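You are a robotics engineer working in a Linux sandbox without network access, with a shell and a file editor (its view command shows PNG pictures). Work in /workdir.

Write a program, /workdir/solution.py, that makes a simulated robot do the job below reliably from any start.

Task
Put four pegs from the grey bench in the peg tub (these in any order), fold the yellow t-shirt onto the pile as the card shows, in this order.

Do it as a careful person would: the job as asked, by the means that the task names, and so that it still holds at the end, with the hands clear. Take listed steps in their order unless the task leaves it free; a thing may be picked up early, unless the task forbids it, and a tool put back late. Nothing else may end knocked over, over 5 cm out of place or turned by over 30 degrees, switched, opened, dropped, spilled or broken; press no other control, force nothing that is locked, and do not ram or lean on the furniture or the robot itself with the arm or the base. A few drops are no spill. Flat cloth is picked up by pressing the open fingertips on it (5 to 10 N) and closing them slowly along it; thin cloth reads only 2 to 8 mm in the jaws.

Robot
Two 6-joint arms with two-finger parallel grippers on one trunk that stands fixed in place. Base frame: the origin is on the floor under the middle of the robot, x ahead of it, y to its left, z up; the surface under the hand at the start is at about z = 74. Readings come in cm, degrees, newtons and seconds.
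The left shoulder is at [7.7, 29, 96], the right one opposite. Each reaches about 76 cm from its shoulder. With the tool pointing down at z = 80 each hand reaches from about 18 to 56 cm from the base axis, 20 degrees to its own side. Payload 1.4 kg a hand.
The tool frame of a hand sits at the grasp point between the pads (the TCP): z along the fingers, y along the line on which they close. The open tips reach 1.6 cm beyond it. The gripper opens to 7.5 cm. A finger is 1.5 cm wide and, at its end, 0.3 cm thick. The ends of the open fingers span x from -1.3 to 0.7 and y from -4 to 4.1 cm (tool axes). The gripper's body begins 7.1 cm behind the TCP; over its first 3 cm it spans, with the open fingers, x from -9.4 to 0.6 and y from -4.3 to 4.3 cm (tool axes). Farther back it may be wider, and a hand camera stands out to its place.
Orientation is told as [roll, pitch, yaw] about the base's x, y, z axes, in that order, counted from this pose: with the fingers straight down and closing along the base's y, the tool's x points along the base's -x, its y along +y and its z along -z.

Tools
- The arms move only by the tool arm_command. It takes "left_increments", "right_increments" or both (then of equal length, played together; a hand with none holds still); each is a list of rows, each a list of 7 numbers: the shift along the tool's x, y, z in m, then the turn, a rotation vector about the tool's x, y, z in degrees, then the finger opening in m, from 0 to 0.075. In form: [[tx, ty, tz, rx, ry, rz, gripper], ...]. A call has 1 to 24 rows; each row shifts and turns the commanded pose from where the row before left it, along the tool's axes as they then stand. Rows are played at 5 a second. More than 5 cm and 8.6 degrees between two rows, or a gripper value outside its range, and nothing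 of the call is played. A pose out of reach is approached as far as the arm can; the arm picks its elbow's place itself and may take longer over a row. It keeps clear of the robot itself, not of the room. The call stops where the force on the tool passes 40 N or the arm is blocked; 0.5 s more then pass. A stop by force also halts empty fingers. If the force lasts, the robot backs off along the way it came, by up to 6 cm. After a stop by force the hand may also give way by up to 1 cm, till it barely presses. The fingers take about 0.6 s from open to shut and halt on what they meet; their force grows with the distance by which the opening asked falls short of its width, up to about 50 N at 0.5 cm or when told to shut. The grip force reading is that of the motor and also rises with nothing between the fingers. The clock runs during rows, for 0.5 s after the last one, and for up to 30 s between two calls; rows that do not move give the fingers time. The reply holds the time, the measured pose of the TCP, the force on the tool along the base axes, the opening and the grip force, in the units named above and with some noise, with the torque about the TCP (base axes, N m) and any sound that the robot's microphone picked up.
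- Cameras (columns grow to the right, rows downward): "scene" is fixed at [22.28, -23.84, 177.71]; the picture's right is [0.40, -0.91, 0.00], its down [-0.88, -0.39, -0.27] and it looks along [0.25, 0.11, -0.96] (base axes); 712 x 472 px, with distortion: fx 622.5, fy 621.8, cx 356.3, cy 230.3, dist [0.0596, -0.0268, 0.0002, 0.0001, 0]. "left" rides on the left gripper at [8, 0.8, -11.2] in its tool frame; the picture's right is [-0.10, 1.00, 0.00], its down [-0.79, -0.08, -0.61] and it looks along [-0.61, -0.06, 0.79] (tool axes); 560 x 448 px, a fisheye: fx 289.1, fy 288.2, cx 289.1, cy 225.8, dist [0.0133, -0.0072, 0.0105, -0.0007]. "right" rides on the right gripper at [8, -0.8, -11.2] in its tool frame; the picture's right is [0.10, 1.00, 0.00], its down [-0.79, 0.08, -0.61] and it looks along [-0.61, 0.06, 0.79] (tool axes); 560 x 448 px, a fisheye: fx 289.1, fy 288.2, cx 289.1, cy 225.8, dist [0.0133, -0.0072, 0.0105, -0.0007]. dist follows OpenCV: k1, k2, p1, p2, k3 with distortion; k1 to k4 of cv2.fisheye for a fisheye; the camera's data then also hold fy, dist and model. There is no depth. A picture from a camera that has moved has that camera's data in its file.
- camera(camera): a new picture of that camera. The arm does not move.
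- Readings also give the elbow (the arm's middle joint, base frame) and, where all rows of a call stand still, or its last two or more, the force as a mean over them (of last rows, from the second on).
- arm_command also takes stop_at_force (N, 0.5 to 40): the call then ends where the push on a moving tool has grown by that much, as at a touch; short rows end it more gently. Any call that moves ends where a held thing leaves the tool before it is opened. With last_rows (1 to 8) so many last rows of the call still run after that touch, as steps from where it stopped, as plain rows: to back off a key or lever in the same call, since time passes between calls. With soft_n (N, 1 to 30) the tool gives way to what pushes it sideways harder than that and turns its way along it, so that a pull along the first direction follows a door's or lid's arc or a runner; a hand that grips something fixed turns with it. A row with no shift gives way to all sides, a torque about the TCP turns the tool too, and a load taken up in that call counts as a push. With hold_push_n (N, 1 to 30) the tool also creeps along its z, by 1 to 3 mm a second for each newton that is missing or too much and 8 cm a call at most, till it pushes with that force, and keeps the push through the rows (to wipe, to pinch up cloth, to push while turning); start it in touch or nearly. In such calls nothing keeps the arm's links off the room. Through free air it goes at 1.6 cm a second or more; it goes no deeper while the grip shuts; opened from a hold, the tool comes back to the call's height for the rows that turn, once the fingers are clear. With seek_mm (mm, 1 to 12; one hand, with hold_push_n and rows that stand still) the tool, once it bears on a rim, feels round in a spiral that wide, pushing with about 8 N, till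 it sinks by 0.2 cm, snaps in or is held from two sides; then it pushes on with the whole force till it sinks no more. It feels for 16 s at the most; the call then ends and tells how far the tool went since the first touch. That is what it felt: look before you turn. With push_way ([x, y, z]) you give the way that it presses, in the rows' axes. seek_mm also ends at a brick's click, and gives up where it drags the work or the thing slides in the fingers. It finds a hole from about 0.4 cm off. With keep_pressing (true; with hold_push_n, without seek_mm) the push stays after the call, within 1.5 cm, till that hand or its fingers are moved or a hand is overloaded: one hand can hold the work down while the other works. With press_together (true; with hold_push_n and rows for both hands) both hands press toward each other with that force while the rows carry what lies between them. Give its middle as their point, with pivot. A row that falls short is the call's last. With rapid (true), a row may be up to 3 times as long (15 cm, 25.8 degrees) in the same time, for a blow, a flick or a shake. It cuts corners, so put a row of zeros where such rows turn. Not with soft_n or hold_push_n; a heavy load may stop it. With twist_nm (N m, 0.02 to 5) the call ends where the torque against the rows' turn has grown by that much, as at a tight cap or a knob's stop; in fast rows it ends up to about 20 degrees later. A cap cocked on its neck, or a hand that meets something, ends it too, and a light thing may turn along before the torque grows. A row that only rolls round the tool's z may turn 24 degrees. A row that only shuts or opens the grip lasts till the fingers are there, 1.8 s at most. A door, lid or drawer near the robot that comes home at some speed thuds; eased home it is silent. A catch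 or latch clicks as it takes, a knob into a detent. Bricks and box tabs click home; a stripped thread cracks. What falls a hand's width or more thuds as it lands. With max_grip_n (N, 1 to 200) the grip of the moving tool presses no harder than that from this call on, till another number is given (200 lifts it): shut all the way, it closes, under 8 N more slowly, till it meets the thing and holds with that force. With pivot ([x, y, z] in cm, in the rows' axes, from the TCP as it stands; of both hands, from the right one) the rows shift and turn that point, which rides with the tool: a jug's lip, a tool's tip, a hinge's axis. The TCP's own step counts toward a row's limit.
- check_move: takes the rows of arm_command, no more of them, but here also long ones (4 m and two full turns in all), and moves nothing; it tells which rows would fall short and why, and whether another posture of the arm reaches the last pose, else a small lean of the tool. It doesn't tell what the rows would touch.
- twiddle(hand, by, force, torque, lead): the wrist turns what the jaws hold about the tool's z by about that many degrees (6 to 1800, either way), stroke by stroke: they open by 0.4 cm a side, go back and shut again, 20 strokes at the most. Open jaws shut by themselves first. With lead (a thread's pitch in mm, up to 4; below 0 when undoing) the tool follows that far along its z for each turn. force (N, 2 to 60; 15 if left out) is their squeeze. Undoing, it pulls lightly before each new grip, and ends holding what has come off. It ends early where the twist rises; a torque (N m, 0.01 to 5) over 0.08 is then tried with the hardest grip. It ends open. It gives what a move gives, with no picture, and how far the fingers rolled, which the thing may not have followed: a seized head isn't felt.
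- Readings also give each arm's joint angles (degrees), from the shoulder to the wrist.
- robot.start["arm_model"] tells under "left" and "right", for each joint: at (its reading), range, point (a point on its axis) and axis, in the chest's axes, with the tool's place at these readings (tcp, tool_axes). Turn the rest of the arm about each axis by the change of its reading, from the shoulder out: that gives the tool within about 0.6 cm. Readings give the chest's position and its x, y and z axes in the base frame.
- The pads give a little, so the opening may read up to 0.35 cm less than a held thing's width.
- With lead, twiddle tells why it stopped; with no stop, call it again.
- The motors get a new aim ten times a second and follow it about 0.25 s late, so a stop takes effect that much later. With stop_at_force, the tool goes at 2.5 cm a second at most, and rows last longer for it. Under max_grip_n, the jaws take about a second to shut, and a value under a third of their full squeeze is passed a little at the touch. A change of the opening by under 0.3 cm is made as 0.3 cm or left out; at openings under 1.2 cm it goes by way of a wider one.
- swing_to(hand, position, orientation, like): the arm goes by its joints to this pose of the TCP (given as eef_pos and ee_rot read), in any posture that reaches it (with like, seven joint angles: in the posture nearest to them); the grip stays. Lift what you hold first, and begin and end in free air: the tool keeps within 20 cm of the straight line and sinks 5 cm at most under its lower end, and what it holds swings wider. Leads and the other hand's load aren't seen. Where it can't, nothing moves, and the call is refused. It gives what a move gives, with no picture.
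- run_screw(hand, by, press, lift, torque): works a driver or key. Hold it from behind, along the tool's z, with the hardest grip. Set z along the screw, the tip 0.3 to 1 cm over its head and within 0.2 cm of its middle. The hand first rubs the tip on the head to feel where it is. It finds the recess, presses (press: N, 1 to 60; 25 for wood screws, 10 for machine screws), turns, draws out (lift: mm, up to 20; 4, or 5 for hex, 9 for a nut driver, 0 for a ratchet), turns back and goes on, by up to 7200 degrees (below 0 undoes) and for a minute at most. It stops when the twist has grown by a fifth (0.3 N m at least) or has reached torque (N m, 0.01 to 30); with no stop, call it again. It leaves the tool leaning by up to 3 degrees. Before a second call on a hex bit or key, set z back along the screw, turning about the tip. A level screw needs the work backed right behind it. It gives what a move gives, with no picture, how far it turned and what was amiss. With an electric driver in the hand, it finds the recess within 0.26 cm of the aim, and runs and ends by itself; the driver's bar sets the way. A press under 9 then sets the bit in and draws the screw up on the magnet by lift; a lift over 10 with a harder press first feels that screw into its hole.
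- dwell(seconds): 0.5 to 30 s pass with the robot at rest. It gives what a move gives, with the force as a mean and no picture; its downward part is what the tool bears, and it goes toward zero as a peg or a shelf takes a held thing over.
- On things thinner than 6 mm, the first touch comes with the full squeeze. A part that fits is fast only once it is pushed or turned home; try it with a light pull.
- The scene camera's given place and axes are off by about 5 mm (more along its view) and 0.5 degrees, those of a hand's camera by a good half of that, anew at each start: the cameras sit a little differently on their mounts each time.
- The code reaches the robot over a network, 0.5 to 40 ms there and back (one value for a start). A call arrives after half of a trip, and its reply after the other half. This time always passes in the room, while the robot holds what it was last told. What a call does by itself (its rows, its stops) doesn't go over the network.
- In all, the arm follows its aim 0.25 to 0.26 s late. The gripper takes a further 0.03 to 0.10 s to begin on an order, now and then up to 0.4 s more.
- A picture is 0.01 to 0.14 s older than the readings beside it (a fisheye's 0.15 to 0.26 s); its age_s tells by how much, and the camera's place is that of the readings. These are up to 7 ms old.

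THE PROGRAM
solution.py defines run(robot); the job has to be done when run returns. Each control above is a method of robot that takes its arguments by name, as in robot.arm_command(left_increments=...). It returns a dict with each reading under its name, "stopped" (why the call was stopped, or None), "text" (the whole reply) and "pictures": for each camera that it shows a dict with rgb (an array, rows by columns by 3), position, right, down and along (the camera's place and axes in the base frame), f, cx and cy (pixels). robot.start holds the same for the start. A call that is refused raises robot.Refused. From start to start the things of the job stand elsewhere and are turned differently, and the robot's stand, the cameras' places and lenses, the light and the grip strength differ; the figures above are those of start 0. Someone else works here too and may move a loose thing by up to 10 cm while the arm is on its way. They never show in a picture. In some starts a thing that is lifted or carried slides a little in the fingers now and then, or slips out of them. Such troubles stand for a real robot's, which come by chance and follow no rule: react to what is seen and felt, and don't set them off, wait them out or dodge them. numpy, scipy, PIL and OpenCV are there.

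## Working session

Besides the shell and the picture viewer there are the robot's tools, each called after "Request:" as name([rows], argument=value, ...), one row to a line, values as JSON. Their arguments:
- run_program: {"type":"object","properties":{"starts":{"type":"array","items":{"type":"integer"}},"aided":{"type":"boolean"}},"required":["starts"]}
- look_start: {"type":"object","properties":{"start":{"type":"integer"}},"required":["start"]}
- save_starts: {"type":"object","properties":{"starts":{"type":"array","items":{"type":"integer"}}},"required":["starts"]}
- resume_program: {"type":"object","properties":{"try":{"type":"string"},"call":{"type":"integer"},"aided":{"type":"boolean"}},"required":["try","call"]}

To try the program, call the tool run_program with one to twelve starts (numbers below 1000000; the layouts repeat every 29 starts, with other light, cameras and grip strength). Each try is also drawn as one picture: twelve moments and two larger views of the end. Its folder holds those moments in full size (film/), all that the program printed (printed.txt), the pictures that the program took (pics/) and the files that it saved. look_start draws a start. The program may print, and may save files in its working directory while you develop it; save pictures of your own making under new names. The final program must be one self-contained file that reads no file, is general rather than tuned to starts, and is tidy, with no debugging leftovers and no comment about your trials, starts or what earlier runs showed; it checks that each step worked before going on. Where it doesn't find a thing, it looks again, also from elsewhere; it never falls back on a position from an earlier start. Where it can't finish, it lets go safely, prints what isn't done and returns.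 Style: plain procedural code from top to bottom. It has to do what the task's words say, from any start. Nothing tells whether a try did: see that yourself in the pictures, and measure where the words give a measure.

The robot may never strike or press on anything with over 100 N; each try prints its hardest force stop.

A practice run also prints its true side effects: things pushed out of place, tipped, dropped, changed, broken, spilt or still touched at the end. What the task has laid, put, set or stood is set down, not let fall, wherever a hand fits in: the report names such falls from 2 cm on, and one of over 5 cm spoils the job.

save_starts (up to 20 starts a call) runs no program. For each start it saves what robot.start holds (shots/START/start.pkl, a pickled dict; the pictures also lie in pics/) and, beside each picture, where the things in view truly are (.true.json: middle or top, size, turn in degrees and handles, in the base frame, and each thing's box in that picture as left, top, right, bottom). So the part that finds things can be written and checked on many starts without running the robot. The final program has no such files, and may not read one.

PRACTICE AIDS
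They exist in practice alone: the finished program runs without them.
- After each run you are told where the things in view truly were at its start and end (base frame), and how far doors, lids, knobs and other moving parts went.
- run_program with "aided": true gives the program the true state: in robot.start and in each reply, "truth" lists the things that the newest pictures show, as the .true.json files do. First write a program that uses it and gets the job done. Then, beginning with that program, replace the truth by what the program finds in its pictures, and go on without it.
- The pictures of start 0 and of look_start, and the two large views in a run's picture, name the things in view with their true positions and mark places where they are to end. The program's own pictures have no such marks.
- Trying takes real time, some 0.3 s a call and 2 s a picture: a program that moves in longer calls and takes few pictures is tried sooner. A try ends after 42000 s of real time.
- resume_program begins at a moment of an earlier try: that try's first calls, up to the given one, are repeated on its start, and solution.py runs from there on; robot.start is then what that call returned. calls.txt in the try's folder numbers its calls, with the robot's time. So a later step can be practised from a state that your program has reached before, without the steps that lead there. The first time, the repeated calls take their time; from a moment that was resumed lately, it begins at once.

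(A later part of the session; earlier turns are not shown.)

Request:
run_program(starts=[101,108,109,110,111,112,113,114,115], aided=true)

```text
start 101: the program ran to its end; ended at 267 s after 195 calls; force stops 0; side effects: none; picture: runs/029_start101/film.png
truly, at the start (base frame, cm): peg middle [31.4, 6.5, 74.8], turned 8.0 degrees; peg tub middle [63.2, 17.5, 76.3], turned 102.0 degrees; peg middle [28.4, 24.5, 74.8], turned -6.0 degrees; peg middle [39.8, 14.7, 74.8], turned 27.0 degrees; peg middle [51.0, 5.5, 74.8], turned 142.0 degrees; yellow t-shirt middle [44.5, -19.5, 76.2], its own corners (two of the hem, then the upper outer ends) [[39.7, -22.2, 74.3], [44.9, -18.9, 74.2], [48.3, -25.4, 74.1], [39.3, -8.4, 74.2]], the middle of its top edge [48.9, -15.7, 74.2], 22% lying open
truly, at the end (base frame, cm): peg middle [63.6, 19.1, 75.2], turned -9.0 degrees; peg tub middle [63.2, 17.5, 76.3], turned 102.0 degrees; peg middle [63.3, 16.0, 75.2], turned 169.0 degrees; peg middle [63.7, 17.6, 76.4], turned 170.0 degrees; peg middle [62.5, 15.8, 76.8], turned -11.0 degrees; yellow t-shirt middle [44.5, -19.5, 76.2], its own corners (two of the hem, then the upper outer ends) [[39.7, -22.2, 74.3], [44.9, -18.9, 74.2], [48.3, -25.4, 74.1], [39.3, -8.4, 74.2]], the middle of its top edge [48.9, -15.7, 74.2], 22% lying open; folded green t-shirt middle [44.1, -49.1, 77.1], turned -85.0 degrees; folded blue t-shirt middle [44.3, -49.7, 75.0], turned -88.0 degrees

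start 108: the program ran to its end; ended at 275 s after 199 calls; force stops 0; side effects: none; picture: runs/029_start108/film.png
truly, at the start (base frame, cm): peg middle [58.8, -15.4, 74.8], turned -164.0 degrees; peg tub middle [44.4, 2.7, 76.3], turned 82.0 degrees; peg middle [38.1, -22.1, 74.8], turned 5.0 degrees; peg middle [27.6, 4.1, 74.8], turned -19.0 degrees; peg middle [27.5, -7.2, 74.8], turned 10.0 degrees; yellow t-shirt middle [42.8, -39.3, 76.2], its own corners (two of the hem, then the upper outer ends) [[38.4, -42.6, 74.3], [43.1, -38.6, 74.2], [47.4, -44.6, 74.1], [36.0, -29.0, 74.2]], the middle of its top edge [46.5, -34.8, 74.2], 22% lying open
truly, at the end (base frame, cm): peg middle [44.1, 3.7, 75.2], turned 39.0 degrees; peg tub middle [44.4, 2.7, 76.3], turned 82.0 degrees; peg middle [45.4, 1.9, 75.2], turned -139.0 degrees; peg middle [44.8, 3.9, 76.8], turned 143.0 degrees; peg middle [43.9, 1.4, 76.8], turned -34.0 degrees; yellow t-shirt middle [42.8, -39.3, 76.2], its own corners (two of the hem, then the upper outer ends) [[38.4, -42.6, 74.3], [43.1, -38.6, 74.2], [47.4, -44.6, 74.1], [36.0, -29.0, 74.2]], the middle of its top edge [46.5, -34.8, 74.2], 22% lying open; folded green t-shirt middle [43.8, -75.4, 77.1], turned -119.0 degrees

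start 109: the program ran to its end; ended at 270 s after 194 calls; force stops 0; side effects: none; picture: runs/029_start109/film.png
truly, at the start (base frame, cm): peg middle [29.8, 10.2, 74.8], turned 20.0 degrees; peg tub middle [41.9, 1.4, 76.3], turned -87.0 degrees; peg middle [28.7, -8.1, 74.8], turned 25.0 degrees; peg middle [38.9, 20.0, 74.8], turned -39.0 degrees; peg middle [51.6, 5.5, 74.8], turned -77.0 degrees; yellow t-shirt middle [54.6, -29.5, 76.2], its own corners (two of the hem, then the upper outer ends) [[49.4, -31.6, 74.3], [55.0, -29.0, 74.2], [57.5, -35.9, 74.1], [50.9, -17.8, 74.2]], the middle of its top edge [59.4, -26.3, 74.2], 22% lying open
truly, at the end (base frame, cm): peg middle [43.1, 2.5, 75.2], turned 139.0 degrees; peg tub middle [41.9, 1.4, 76.3], turned -87.0 degrees; peg middle [41.5, 0.2, 75.2], turned -38.0 degrees; peg middle [43.2, 2.4, 76.8], turned 137.0 degrees; peg middle [41.5, 0.2, 76.8], turned -38.0 degrees; yellow t-shirt middle [54.6, -29.5, 76.2], its own corners (two of the hem, then the upper outer ends) [[49.4, -31.6, 74.3], [55.0, -29.0, 74.2], [57.5, -35.9, 74.1], [50.9, -17.8, 74.2]], the middle of its top edge [59.4, -26.3, 74.2], 22% lying open; folded green t-shirt middle [41.8, -66.1, 77.1], turned -58.0 degrees; folded blue t-shirt middle [42.0, -67.2, 75.0], turned -61.0 degrees

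start 110: the program ran to its end; ended at 260 s after 194 calls; force stops 0; side effects: none; picture: runs/029_start110/film.png
truly, at the start (base frame, cm): peg middle [53.8, -0.9, 74.8], turned 29.0 degrees; peg tub middle [44.5, 16.0, 76.3], turned -90.0 degrees; peg middle [30.0, 23.8, 74.8], turned -14.0 degrees; peg middle [32.8, 10.3, 74.8], turned 92.0 degrees; peg middle [41.6, 27.3, 74.8], turned -176.0 degrees; yellow t-shirt middle [48.2, -28.5, 76.2], its own corners (two of the hem, then the upper outer ends) [[42.7, -29.5, 74.3], [48.7, -28.1, 74.2], [49.8, -35.4, 74.1], [46.9, -16.3, 74.2]], the middle of its top edge [53.5, -26.3, 74.2], 22% lying open
truly, at the end (base frame, cm): peg middle [45.1, 17.5, 75.2], turned 155.0 degrees; peg tub middle [44.5, 16.0, 76.3], turned -90.0 degrees; peg middle [43.6, 15.1, 75.2], turned -19.0 degrees; peg middle [45.4, 17.5, 76.8], turned -25.0 degrees; peg middle [44.3, 15.0, 76.8], turned 161.0 degrees; yellow t-shirt middle [48.2, -28.5, 76.2], its own corners (two of the hem, then the upper outer ends) [[42.7, -29.5, 74.3], [48.7, -28.1, 74.2], [49.8, -35.4, 74.1], [46.9, -16.3, 74.2]], the middle of its top edge [53.5, -26.3, 74.2], 22% lying open; folded green t-shirt middle [41.3, -54.8, 77.1], turned -83.0 degrees; folded blue t-shirt middle [41.5, -55.2, 75.0], turned -85.0 degrees

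start 111: the program ran to its end; ended at 336 s after 251 calls; force stops 0; side effects: none; picture: runs/029_start111/film.png
truly, at the start (base frame, cm): peg middle [44.4, 16.3, 74.8], turned -101.0 degrees; peg tub middle [56.3, 18.5, 76.3], turned -30.0 degrees; peg middle [40.5, 26.0, 74.8], turned -2.0 degrees; peg middle [42.6, 7.0, 74.8], turned -13.0 degrees; peg middle [37.3, 13.4, 74.8], turned -8.0 degrees; yellow t-shirt middle [56.8, -26.3, 76.2], its own corners (two of the hem, then the upper outer ends) [[52.1, -29.3, 74.3], [57.1, -25.7, 74.2], [60.9, -32.0, 74.1], [50.9, -15.5, 74.2]], the middle of its top edge [60.9, -22.2, 74.2], 22% lying open
truly, at the end (base frame, cm): peg middle [57.0, 20.3, 75.2], turned 165.0 degrees; peg tub middle [56.3, 18.5, 76.3], turned -30.0 degrees; peg middle [56.2, 17.3, 75.2], turned -12.0 degrees; peg middle [56.9, 20.1, 76.8], turned -17.0 degrees; peg middle [56.3, 17.4, 76.8], turned -12.0 degrees; yellow t-shirt middle [56.8, -26.3, 76.2], its own corners (two of the hem, then the upper outer ends) [[52.1, -29.3, 74.3], [57.1, -25.7, 74.2], [60.9, -32.0, 74.1], [50.9, -15.5, 74.2]], the middle of its top edge [60.9, -22.2, 74.2], 22% lying open

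start 112: the program ran to its end; ended at 260 s after 194 calls; force stops 0; side effects: none; picture: runs/029_start112/film.png
truly, at the start (base frame, cm): peg middle [39.3, 17.2, 74.8], turned -3.0 degrees; peg tub middle [64.1, 15.0, 76.3], turned -42.0 degrees; peg middle [44.5, 1.8, 74.8], turned 16.0 degrees; peg middle [34.0, 27.6, 74.8], turned -4.0 degrees; peg middle [45.6, 11.1, 74.8], turned 21.0 degrees; yellow t-shirt middle [51.1, -14.3, 76.2], its own corners (two of the hem, then the upper outer ends) [[47.1, -18.2, 74.3], [51.3, -13.6, 74.2], [56.2, -19.1, 74.1], [43.1, -4.9, 74.2]], the middle of its top edge [54.3, -9.5, 74.2], 22% lying open
truly, at the end (base frame, cm): peg middle [64.5, 16.6, 75.2], turned -11.0 degrees; peg tub middle [64.1, 15.0, 76.3], turned -42.0 degrees; peg middle [63.9, 14.1, 75.2], turned -14.0 degrees; peg middle [64.6, 16.7, 76.8], turned -9.0 degrees; peg middle [64.0, 14.1, 76.8], turned -15.0 degrees; yellow t-shirt middle [51.1, -14.3, 76.2], its own corners (two of the hem, then the upper outer ends) [[47.1, -18.2, 74.3], [51.3, -13.6, 74.2], [56.2, -19.1, 74.1], [43.1, -4.9, 74.2]], the middle of its top edge [54.3, -9.5, 74.2], 22% lying open; folding card middle [77.7, -17.4, 87.3], turned -98.0 degrees; folded green t-shirt middle [48.6, -50.0, 77.1], turned -70.0 degrees

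start 113: the program ran to its end; ended at 271 s after 196 calls; force stops 0; side effects: none; picture: runs/029_start113/film.png
truly, at the start (base frame, cm): peg middle [38.5, 22.7, 74.8], turned -11.0 degrees; peg tub middle [60.9, 6.8, 76.3], turned 119.0 degrees; peg middle [38.0, 17.4, 74.8], turned 2.0 degrees; peg middle [50.1, 25.7, 74.8], turned 71.0 degrees; peg middle [47.3, 14.7, 74.8], turned -35.0 degrees; yellow t-shirt middle [58.2, -25.7, 76.2], its own corners (two of the hem, then the upper outer ends) [[52.7, -26.6, 74.3], [58.7, -25.3, 74.2], [59.6, -32.6, 74.1], [57.2, -13.5, 74.2]], the middle of its top edge [63.6, -23.7, 74.2], 22% lying open
truly, at the end (base frame, cm): peg middle [61.5, 8.3, 75.2], turned -26.0 degrees; peg tub middle [60.9, 6.8, 76.3], turned 119.0 degrees; peg middle [60.4, 5.6, 75.2], turned -25.0 degrees; peg middle [61.7, 8.3, 76.8], turned -25.0 degrees; peg middle [60.5, 6.0, 76.8], turned -23.0 degrees; yellow t-shirt middle [58.2, -25.7, 76.2], its own corners (two of the hem, then the upper outer ends) [[52.7, -26.6, 74.3], [58.7, -25.3, 74.2], [59.6, -32.6, 74.1], [57.2, -13.5, 74.2]], the middle of its top edge [63.6, -23.7, 74.2], 22% lying open

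start 114: the program ran to its end; ended at 303 s after 216 calls; force stops 0; side effects: none; picture: runs/029_start114/film.png
truly, at the start (base frame, cm): peg middle [41.7, -26.6, 74.8], turned -33.0 degrees; peg tub middle [65.4, -30.6, 76.3], turned -64.0 degrees; peg middle [49.2, -33.4, 74.8], turned -57.0 degrees; peg middle [40.5, -16.4, 74.8], turned -125.0 degrees; peg middle [47.3, -13.9, 74.8], turned -47.0 degrees; yellow t-shirt middle [28.9, -52.9, 76.2], its own corners (two of the hem, then the upper outer ends) [[23.4, -52.1, 74.3], [29.6, -52.7, 74.2], [28.2, -59.9, 74.1], [31.7, -40.9, 74.2]], the middle of its top edge [34.7, -52.5, 74.2], 22% lying open; folding card middle [51.2, -79.5, 87.3], turned -119.0 degrees; folded green t-shirt middle [6.3, -70.3, 77.1], turned -130.0 degrees; folded blue t-shirt middle [6.0, -70.9, 75.0], turned -133.0 degrees
truly, at the end (base frame, cm): peg middle [66.9, -29.0, 75.2], turned -13.0 degrees; peg tub middle [66.5, -30.5, 76.3], turned -64.0 degrees; peg middle [66.9, -31.5, 75.2], turned 179.0 degrees; peg middle [67.1, -28.8, 76.8], turned -10.0 degrees; peg middle [66.2, -31.5, 76.8], turned -2.0 degrees; yellow t-shirt middle [28.9, -52.9, 76.2], its own corners (two of the hem, then the upper outer ends) [[23.4, -52.1, 74.3], [29.6, -52.7, 74.2], [28.2, -59.9, 74.1], [31.7, -40.9, 74.2]], the middle of its top edge [34.7, -52.5, 74.2], 22% lying open

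start 115: the program ran to its end; ended at 253 s after 191 calls; force stops 0; side effects: none; picture: runs/029_start115/film.png
truly, at the start (base frame, cm): peg middle [54.3, 23.5, 74.8], turned -125.0 degrees; peg tub middle [54.6, 43.3, 76.3], turned -12.0 degrees; peg middle [40.1, 18.8, 74.8], turned 12.0 degrees; peg middle [40.4, 44.7, 74.8], turned -2.0 degrees; peg middle [37.6, 33.5, 74.8], turned 20.0 degrees; yellow t-shirt middle [57.5, 1.4, 76.2], its own corners (two of the hem, then the upper outer ends) [[52.1, 0.0, 74.3], [58.0, 2.0, 74.2], [59.7, -5.2, 74.1], [55.1, 13.5, 74.1]], the middle of its top edge [62.6, 4.1, 74.2], 22% lying open; folded green t-shirt middle [48.8, -29.2, 77.1], turned -94.0 degrees; folded blue t-shirt middle [48.6, -30.5, 75.0], turned -97.0 degrees
truly, at the end (base frame, cm): peg middle [54.6, 44.7, 75.2], turned 14.0 degrees; peg tub middle [54.6, 43.3, 76.3], turned -12.0 degrees; peg middle [55.0, 42.6, 75.2], turned 16.0 degrees; peg middle [54.8, 45.1, 76.8], turned -169.0 degrees; peg middle [55.5, 42.5, 76.8], turned 15.0 degrees; yellow t-shirt middle [57.5, 1.4, 76.2], its own corners (two of the hem, then the upper outer ends) [[52.1, 0.0, 74.3], [58.0, 2.0, 74.2], [59.7, -5.2, 74.1], [55.1, 13.5, 74.1]], the middle of its top edge [62.6, 4.1, 74.2], 22% lying open
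```

```bash
cd /workdir && ls && ls dev src && wc -l src/*.py
```

```text
dev
pics
runs
shots
solution.py
src
start0
tmp
dev:
an10.py
an10b.py
big.py
c5.py
cal1.py
cal2.py
cal3.py
cal4.py
cl.py
close.py
dry.py
e1.py
e2.py
e3.py
e4.py
ed.py
fake.py
g1.py
g2.py
g3.py
g4.py
g5.py
hooks.py
hooks2.py
k1.py
lay.py
lib.py
lib2.py
mk.sh
off.py
s0.py
s1.py
sheet.py
sheet2.py
t1.py
t10.py
t11.py
t12.py
t13.py
t14.py
t15.py
t16.py
t17.py
t18.py
t19.py
t2.py
t20.py
t21.py
t3.py
t4.py
t5.py
t6.py
t7.py
t8.py
t9.py
tk.py
tops.py
tr.py
u1.py
u10.py
u2.py
u3.py
u4.py
u5.py
u6.py
u7.py
u8.py
u9.py
util.py
v1.py
x1.py
x2.py
x3.py
x4.py
x5.py
y1.py
y2.py
y3.py
y4.py

src:
a_core.py
b_sight.py
c_bench.py
d_pegs.py
e_cloth.py
f_fold.py
  435 src/a_core.py
  258 src/b_sight.py
  119 src/c_bench.py
  209 src/d_pegs.py
  505 src/e_cloth.py
  148 src/f_fold.py
 1674 total
```

```bash
cd /workdir && cat src/a_core.py
```

```text
"""Put four pegs in the tub, then fold the yellow t-shirt onto the pile as the card shows.

Lengths are in cm and angles in degrees, in the base frame. Arm postures are six joint angles.
"""
import itertools

import cv2
import numpy as np
from scipy import ndimage, optimize
from scipy.spatial.transform import Rotation

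HANDS = ("left", "right")
OTHER = {"left": "right", "right": "left"}
BASE = {"left": np.array([6.0, 30.0, 96.0]), "right": np.array([6.0, -30.0, 96.0])}
PLATE = np.array([16.7, 44.0, 86.0])
JOINT_LOW = np.array([-140.0, -80.0, 18.0, -85.0, 8.0, -115.0])
JOINT_HIGH = np.array([140.0, 112.0, 170.0, 85.0, 172.0, 115.0])
TUCKED = np.array([0.0, 92.0, 76.0, 90.0, 0.0])
UP = np.array([0.0, 0.0, 1.0])
DOWN = np.diag([-1.0, 1.0, -1.0])
BENCH = 74.0
PEG_SEEN = BENCH + 1.0
TUB_HEIGHT = 4.5
TUB_RADIUS = 5.6
TUB_SEEN = BENCH + 3.6
PILE_SEEN = BENCH + 3.5
CARD_SLOPE = 2.7
PEGS = 4
PEG_OPENING = 3.6
LENGTH, BREADTH = 44.0, 31.0
PINCH = 3.5
PRESS = 0.65
HEM_SPAN = 24.0
FOLD_LINE = 9.0
SLACK = 0.7
DRAG_PRESS = 1.0

# What the hand hides in the picture of its own camera.
SHUT_FINGERS = np.array([[284, 184], [306, 184], [372, 285], [384, 322], [425, 332], [425, 448], [150, 448],
                         [150, 332], [200, 322], [214, 285]])
OPEN_FINGERS = np.array([[205, 170], [390, 165], [505, 305], [480, 448], [110, 448], [95, 315]])

# Top views of the bench are images on this grid: rows run toward the robot, columns to its right.
CELL = 0.25
GRID_X, GRID_Y = np.meshgrid(np.arange(100, -25, -CELL), np.arange(75, -100, -CELL), indexing="ij")
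GRID = np.stack([GRID_X, GRID_Y], -1)

# Balls that cover the hand (tool frame) and the arm as they are, and as the robot keeps them off its other arm.
HAND_BALLS = np.array([[-1.5, 2.5, -3], [-1.5, -2.5, -3], [-7.5, 2.5, -9], [-7.5, -2.5, -9], [-1.5, 2.5, -9],
                       [-1.5, -2.5, -9], [8.3, 0, -11.6], [3.5, 0, -12], [-4.45, 0, -13]])
BALL_RADII = np.array([2.0] * 8 + [4.5] * 10)
ZONE_BALLS = np.array([[-1, 4.8, -1.2], [-1, -4.8, -1.2], [-9.6, 6.4, -8.9], [-9.6, -6.4, -8.9], [-0.6, 6.7, -10.4],
                       [-0.6, -6.7, -10.4], [-4.4, 3.6, -17.8], [-4.4, -3.6, -17.8], [8.9, 0, -13], [-8.4, 0, -19.8]])
ZONE_RADII = np.array([1.5, 1.5, 1.6, 1.6, 1.3, 1.3, 3.2, 3.2, 1.9, 4.6, 2.9, 5.7, 4.8, 4.8, 4.8, 9, 6, 5, 5])
ON_ROBOT = 3

state = {}


class Trouble(Exception):
    """A step could not be planned or did not work."""


# ---------------------------------------------------------------- geometry

def vec(*values):
    return np.array(values, float)


def norm(v):
    return np.linalg.norm(v, axis=-1)


def unit(angle):
    return np.stack([np.cos(np.radians(angle)), np.sin(np.radians(angle))], -1)


def heading(v):
    return np.degrees(np.arctan2(v[..., 1], v[..., 0]))


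def wrap(angle, period=360):
    return (angle + period / 2) % period - period / 2


def at(xy, z):
    """Points with these ground positions and heights."""
    xy, z = np.broadcast_arrays(np.asarray(xy, float), np.asarray(z, float)[..., None])
    return np.concatenate([xy, z[..., :1]], -1)


def turned(rotvec):
    rotvec = np.asarray(rotvec, float)
    return Rotation.from_rotvec(rotvec.reshape(-1, 3), degrees=True).as_matrix().reshape(rotvec.shape + (3,))


def placed(shape, origin, angle):
    """A flat shape, its first axis turned to this angle and its origin put there; one for each origin."""
    origin, angle = np.asarray(origin)[..., None, :], np.asarray(angle)[..., None]
    return origin + shape[:, :1] * unit(angle) + shape[:, 1:] * unit(angle + 90)


def cell(xy):
    row = np.clip(np.rint((GRID_X[0, 0] - xy[..., 0]) / CELL), 0, GRID_X.shape[0] - 1)
    column = np.clip(np.rint((GRID_Y[0, 0] - xy[..., 1]) / CELL), 0, GRID_X.shape[1] - 1)
    return np.nan_to_num(row).astype(int), np.nan_to_num(column).astype(int)


def depth(mask):
    """For each cell, how far it lies inside the mask; below zero outside of it."""
    inside = cv2.distanceTransform(mask.astype(np.uint8), cv2.DIST_L2, 5)
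    outside = cv2.distanceTransform((~mask).astype(np.uint8), cv2.DIST_L2, 5)
    return np.clip(np.where(mask, inside - 0.5, 0.5 - outside) * CELL, -200, 200)


def opened(mask, radius):
    return depth(depth(mask) > radius) > -radius


def closed(mask, radius):
    return depth(depth(mask) > -radius) > radius


def patches(mask, least):
    """The connected parts of a mask with at least this area, the largest first."""
    count, labels, stats, _ = cv2.connectedComponentsWithStats(mask.astype(np.uint8))
    order = sorted(range(1, count), key=lambda k: -stats[k, 4])
    return [labels == k for k in order if stats[k, 4] * CELL ** 2 >= least]


# ---------------------------------------------------------------- the arms

def tool(yaw, tilt=0.0, toward=None):
    """Tool axes: fingers down, turned by yaw, then tilted so that they point toward that heading."""
    yaw, tilt, toward = np.broadcast_arrays(yaw, tilt, yaw if toward is None else toward)
    return turned(at(unit(toward - 90.0), 0) * tilt[..., None]) @ turned(UP * yaw[..., None]) @ DOWN


def bearing(hand, xy):
    return heading(np.asarray(xy)[..., :2] - BASE[hand][:2])


def chain(hand, joints):
    """TCP, tool axes and the places of shoulder, elbow, wrist and last joint."""
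    base, shoulder, elbow, pitch, swing, roll = np.moveaxis(np.radians(joints), -1, 0)[..., None]
    out = np.concatenate([np.cos(base), np.sin(base), 0 * base], -1)
    side = np.cross(UP, out)
    upper, fore, link = (out * np.sin(t) + UP * np.cos(t)
                         for t in (shoulder, shoulder + elbow - 0.2402, shoulder + elbow + pitch))
    places = [BASE[hand] + 2 * out]
    for length, way in ((26.4, upper), (25.22, fore), (7.41, link)):
        places.append(places[-1] + length * way)
    z = link * np.sin(swing) + side * np.cos(swing)
    x = np.cross(side, link)
    x = x * np.cos(roll) + np.cross(z, x) * np.sin(roll)
    return places[-1] + 16.6 * z + 4.45 * x, np.stack([x, np.cross(z, x), z], -1), places


def pose_of(hand, joints):
    return chain(hand, joints)[:2]


def solve(hand, tcp, axes, limited=True):
    """The joints that give this pose; NaN where there are none."""
    x, z = axes[..., 0], axes[..., 2]
    last = tcp - 16.6 * z - 4.45 * x - BASE[hand]
    base = heading(last)
    out, side = at(unit(base), 0), at(unit(base + 90), 0)
    pitch = np.arctan2((z * out).sum(-1), z[..., 2]) % (2 * np.pi)
    far = (last * out).sum(-1) - 2 - 7.41 * np.sin(pitch)
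    high = last[..., 2] - 7.41 * np.cos(pitch)
    bend = np.arccos(np.clip((far ** 2 + high ** 2 - 26.4 ** 2 - 25.22 ** 2) / (2 * 26.4 * 25.22), -1, 1))
    shoulder = np.arctan2(far, high) - np.arctan2(25.22 * np.sin(bend), 26.4 + 25.22 * np.cos(bend))
    unrolled = np.cross(side, out * np.sin(pitch)[..., None] + UP * np.cos(pitch)[..., None])
    roll = np.arctan2((x * np.cross(z, unrolled)).sum(-1), (x * unrolled).sum(-1))
    swing = np.arccos(np.clip((z * side).sum(-1), -1, 1))
    joints = np.degrees(np.stack([np.radians(base), shoulder, bend + 0.2402, pitch - shoulder - bend - 0.2402,
                                  swing, roll], -1))
    if limited:
        motors = joints - state["offsets"][hand]
        cramped = motors[..., 2] - motors[..., 1] > 175
        joints[((motors < JOINT_LOW) | (motors > JOINT_HIGH)).any(-1) | (bend < 0.2) | cramped] = np.nan
    return joints


def balls(hand, joints, cover=HAND_BALLS):
    """Middles of the balls that cover a hand and its arm."""
    tcp, axes, (shoulder, elbow, wrist, last) = chain(hand, joints)
    arm = [last, wrist] + [wrist + (elbow - wrist) * k for k in (0.25, 0.5, 0.75, 1)]
    arm += [elbow + (shoulder - elbow) * k for k in (0.33, 0.67, 1)]
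    return np.concatenate([tcp[..., None, :] + cover @ np.swapaxes(axes, -1, -2), np.stack(arm, -2)], -2)


def on_plate(points):
    """Whether these places are over the robot's own top plate."""
    return (points[..., 0] < PLATE[0]) & (abs(points[..., 1]) < PLATE[1])


def set_heights(heights):
    """Keep a map of how high things stand, widened for each size of ball."""
    heights = np.where(on_plate(GRID), np.maximum(heights, PLATE[2] + 1.5), heights)
    state["heights"] = {}
    for radius in set(BALL_RADII):
        disc = cv2.getStructuringElement(cv2.MORPH_ELLIPSE, (2 * int(radius / CELL) + 1,) * 2)
        state["heights"][radius] = cv2.dilate(heights.astype(np.float32), disc)


def headroom(hand, joints):
    """How far the hand and arm, but for the fingertips, stay above everything; below zero if out of reach."""
    middles = balls(hand, joints)
    room = [middles[..., k, 2] - radius - state["heights"][radius][cell(middles[..., k, :])]
            for k, radius in enumerate(BALL_RADII[:-ON_ROBOT])]
    as_read = balls(hand, joints - state["offsets"][hand], ZONE_BALLS)[..., :-ON_ROBOT, :]
    as_read[..., 1] = abs(as_read[..., 1])
    off_plate = (norm(np.maximum(as_read - PLATE, 0)) - ZONE_RADII[:-ON_ROBOT]).min(-1)
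    return np.nan_to_num(np.minimum(np.min(room, 0), 4 * (off_plate - 0.7)), nan=-99)


def leeway(hand, joints, other=None):
    """How far the whole hand and arm stay off everything, the other arm included."""
    other = aim_joints(OTHER[hand]) if other is None else other
    tcp = pose_of(hand, joints)[0]
    tips = tcp[..., 2] - 2.6 - state["heights"][4.5][cell(tcp)]
    apart = gap({hand: joints, OTHER[hand]: other}) - 2.5
    return np.nan_to_num(np.min([headroom(hand, joints), tips, apart], 0), nan=-99)


def gap(joints):
    """How far the two arms stay apart, both truly and by their motors' readings."""
    gaps = []
    for read in (0, 1):
        left, right = (balls(hand, joints[hand] - read * state["offsets"][hand], ZONE_BALLS) for hand in HANDS)
        apart = norm(left[..., :, None, :] - right[..., None, :, :]) - ZONE_RADII - ZONE_RADII[:, None]
        gaps.append(apart.min((-1, -2)) + 2 * (1 - read))
    return np.nan_to_num(np.minimum(*gaps), nan=-99)


def postures(hand, tcp, yaw, margin=0.3):
    """For each point, joints that put the TCP there, as upright and as near to this yaw as they can; else NaN."""
    tilts = np.r_[np.arange(0, 50, 3.0), np.arange(50, 111, 6.0), -8, -16, -24, 10, 20, 30, 40, 50]
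    inward = np.arange(len(tilts)) >= len(tilts) - 5
    facing = bearing(hand, tcp)[..., None]
    roll = np.clip(wrap(np.asarray(yaw)[..., None] - facing), -105, 105)
    joints = solve(hand, tcp[..., None, :], tool(facing + roll, tilts, np.where(inward, 180, facing)))
    cost = np.where(headroom(hand, joints) > margin, abs(tilts), np.inf)
    best = np.take_along_axis(joints, cost.argmin(-1)[..., None, None], -2)[..., 0, :]
    return np.where(np.isfinite(cost.min(-1))[..., None], best, np.nan)


def tip_drop(axes, opening):
    """How far the lowest fingertip is under the TCP."""
    x, y, z = np.moveaxis(axes[..., 2, :], -1, 0)
    return np.maximum(0.8 * x, -0.7 * x) + abs(y) * (opening / 2 + 0.2) - 1.6 * z


def choices(*options):
    """Every combination of these options, as one flat array for each."""
    return [grid.ravel().astype(float) for grid in np.meshgrid(*options)]


def read_pose(hand):
    reply = state["reply"]
    axes = Rotation.from_euler("xyz", reply[hand + "_ee_rot"], degrees=True).as_matrix() @ DOWN
    return vec(*reply[hand + "_eef_pos"]), axes


def read_joints(hand):
    """Where the joints truly are."""
    return solve(hand, *read_pose(hand), limited=False) + state["offsets"][hand]


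def aim_joints(hand):
    """Where the joints were last told to be."""
    return solve(hand, *state["aim"][hand], limited=False) + state["offsets"][hand]


def aim_point(hand):
    return pose_of(hand, aim_joints(hand))[0]


def lag(hand):
    """How far the TCP stays off its aim."""
    return pose_of(hand, read_joints(hand))[0] - aim_point(hand)


def width(hand):
    return state["reply"][hand + "_width"]


def holds(hand):
    return width(hand) > 0.1 and state["opening"][hand] == 0


# ---------------------------------------------------------------- moving

def between(ways, shares):
    """Postures at these places along a list of postures, counted in steps of the list."""
    return np.stack([np.interp(shares, np.arange(len(ways)), joint) for joint in np.transpose(ways)], -1)


def paced(ways, step):
    """Rows of postures for each hand that follow its way at an even speed, the hands in step."""
    count = len(next(iter(ways.values()))) - 1
    shares = np.linspace(0, count, 30 * count + 1)
    effort = np.full(len(shares) - 1, 1e-6)
    for hand, way in ways.items():
        tcp, axes = pose_of(hand, between(way, shares))
        turn = Rotation.from_matrix(np.swapaxes(axes[:-1], 1, 2) @ axes[1:]).magnitude()
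        effort = np.max([effort, norm(np.diff(tcp, axis=0)) / step, np.degrees(turn) / 7.9], 0)
    total = np.concatenate([[0], np.cumsum(effort)])
    shares = np.interp(np.linspace(0, total[-1], int(np.ceil(total[-1])) + 1)[1:], total, shares)
    return {hand: between(way, shares) for hand, way in ways.items()}


def move(*legs, step=4.6, opening=None, rest=0, **options):
    """Play legs of {hand: postures to pass}, with the fingers going to this opening, then rest some rows."""
    ways = {hand: [aim_joints(hand)] for hand in legs[0]}
    for leg in legs:
        for hand, rows in paced({h: [ways[h][-1], *leg[h]] for h in leg}, step).items():
            ways[hand] += list(rows)
    rows = {}
    for hand, way in ways.items():
        if opening is not None:
            state["opening"][hand] = opening
        tcp, axes = state["aim"][hand]
        rows[hand] = []
        for next_tcp, next_axes in zip(*pose_of(hand, np.array(way[1:] + way[-1:] * rest) - state["offsets"][hand])):
            turn = Rotation.from_matrix(axes.T @ next_axes).as_rotvec(degrees=True)
            rows[hand].append(np.r_[(next_tcp - tcp) @ axes / 100, turn, state["opening"][hand] / 100].tolist())
            tcp, axes = next_tcp, next_axes
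        state["aim"][hand] = tcp, axes
    for first in range(0, len(rows[hand]), 24):
        state["reply"] = state["robot"].arm_command(
            **{hand + "_increments": rows[hand][first:first + 24] for hand in rows}, **options)
        if state["reply"]["stopped"] or "out of reach" in state["reply"]["text"]:
            log("STOP", state["reply"]["stopped"], [l for l in state["reply"]["text"].split("\n") if "reach" in l])  #dev
            for hand in rows:
                state["aim"][hand] = read_pose(hand)
            raise Trouble(state["reply"]["stopped"] or "a move fell short")


def grip(hands, opening, rest=0, **options):
    move({hand: [aim_joints(hand)] for hand in hands}, opening=opening, rest=rest, **options)


def tilted(hand, tcp, axes):
    """The joints for these poses, with the tool tilted outward as far as it must be; NaN where that does not help."""
    tilts = turned(at(unit(bearing(hand, tcp) - 90), 0)[..., None, :] * np.arange(0, 60, 2.0)[:, None])
    options = solve(hand, tcp[..., None, :], tilts @ axes[..., None, :, :])
    first = np.isnan(options[..., 0]).argmin(-1)
    return np.take_along_axis(options, first[..., None, None], -2)[..., 0, :]


def raised(hand, joints, rise):
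    """The posture that much straight above this one; None if there is none."""
    tcp, axes = pose_of(hand, joints)
    joints = tilted(hand, tcp + UP * rise, axes)
    return None if np.isnan(joints[0]) else joints


def route(hand, start, goal, other):
    """Legs of a way between two postures that is clear of the room and of the other arm; None if there is none."""
    ends = [pose_of(hand, joints)[0] for joints in (start, goal)]
    tucked = [np.r_[joints[0], TUCKED] for joints in (start, goal)]
    best = -np.inf, None
    for height, detour in itertools.product((0, 83, 88, 95), ([], tucked, tucked[:1], tucked[1:])):
        lifts = [raised(hand, joints, max(0, height - tcp[2])) for joints, tcp in zip((start, goal), ends)]
        if any(lift is None for lift in lifts):
            continue
        room = leeway(hand, between([lifts[0], *detour, lifts[1]], np.linspace(0, len(detour) + 1, 60)), other).min()
        if room > best[0] + 0.3:
            best = room, [lifts[0]], detour + [lifts[1]], [goal]
        if best[0] > 1.5:
            break
    if best[0] < min(0, gap({hand: start, OTHER[hand]: other}) - 2.5) - 0.5:
        return None
    legs = []
    for leg in best[1:]:
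        if abs(leg[-1] - start).max() > 0.01 or len(leg) > 1:
            legs.append({hand: leg})
        start = leg[-1]
    return legs or [{hand: [goal]}]


def parked(hand):
    return np.r_[60 if hand == "left" else -75, TUCKED]


def travel(goals, opening=None, rest=0):
    """Take the hands to these postures one after the other, by way of their parking places if need be."""
    aside = [[]] + [[(hand, parked(hand)) for hand in hands] for count in (1, 2)
                    for hands in itertools.permutations(HANDS, count) if not any(map(holds, hands))]
    for first, then in itertools.product(aside, itertools.permutations(goals.items())):
        places, trips = {hand: aim_joints(hand) for hand in HANDS}, []
        for hand, goal in first + list(then):
            trips.append(route(hand, places[hand], goal, places[OTHER[hand]]))
            places[hand] = goal
            if trips[-1] is None:
                break
        else:
            for legs in trips:
                move(*legs, opening=opening if list(legs[0])[0] in goals else None, rest=rest)
            return
    raise Trouble("there is no clear way for the hands")


def rise(hands, height, opening=None):
    """Lift these hands straight up, as far as they can go."""
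    goals = {}
    for hand in hands:
        lifts = (raised(hand, aim_joints(hand), height * share) for share in (1, 0.6, 0.3))
        goals[hand] = [next((lift for lift in lifts if lift is not None), aim_joints(hand))]
    move(goals, opening=opening)


def park(hand):
    """Take a hand out of the way, to its own side."""
    if abs(parked(hand) - aim_joints(hand)).max() > 8:
        travel({hand: parked(hand)})


def wake(robot):
    state.clear()
    state.update(robot=robot, reply=robot.start, offsets={}, skew={}, tint={}, mount={})
    for hand in HANDS:
        state["offsets"][hand], state["skew"][hand], state["tint"][hand] = np.zeros(6), np.zeros(3), np.zeros(3)
        tcp, axes = read_pose(hand)
        picture = robot.start["pictures"][hand]
        state["mount"][hand] = (picture["position"] - tcp) @ axes, axes.T @ frame_of(picture)
    state["aim"] = {hand: read_pose(hand) for hand in HANDS}
    state["opening"] = {hand: min(width(hand), 7.5) for hand in HANDS}
    far = np.min([norm(GRID - BASE[hand][:2]) for hand in HANDS], 0)
    set_heights(np.clip(BENCH + CARD_SLOPE * np.maximum(far - 54, GRID_X - 58), BENCH + 7, BENCH + 27))
```

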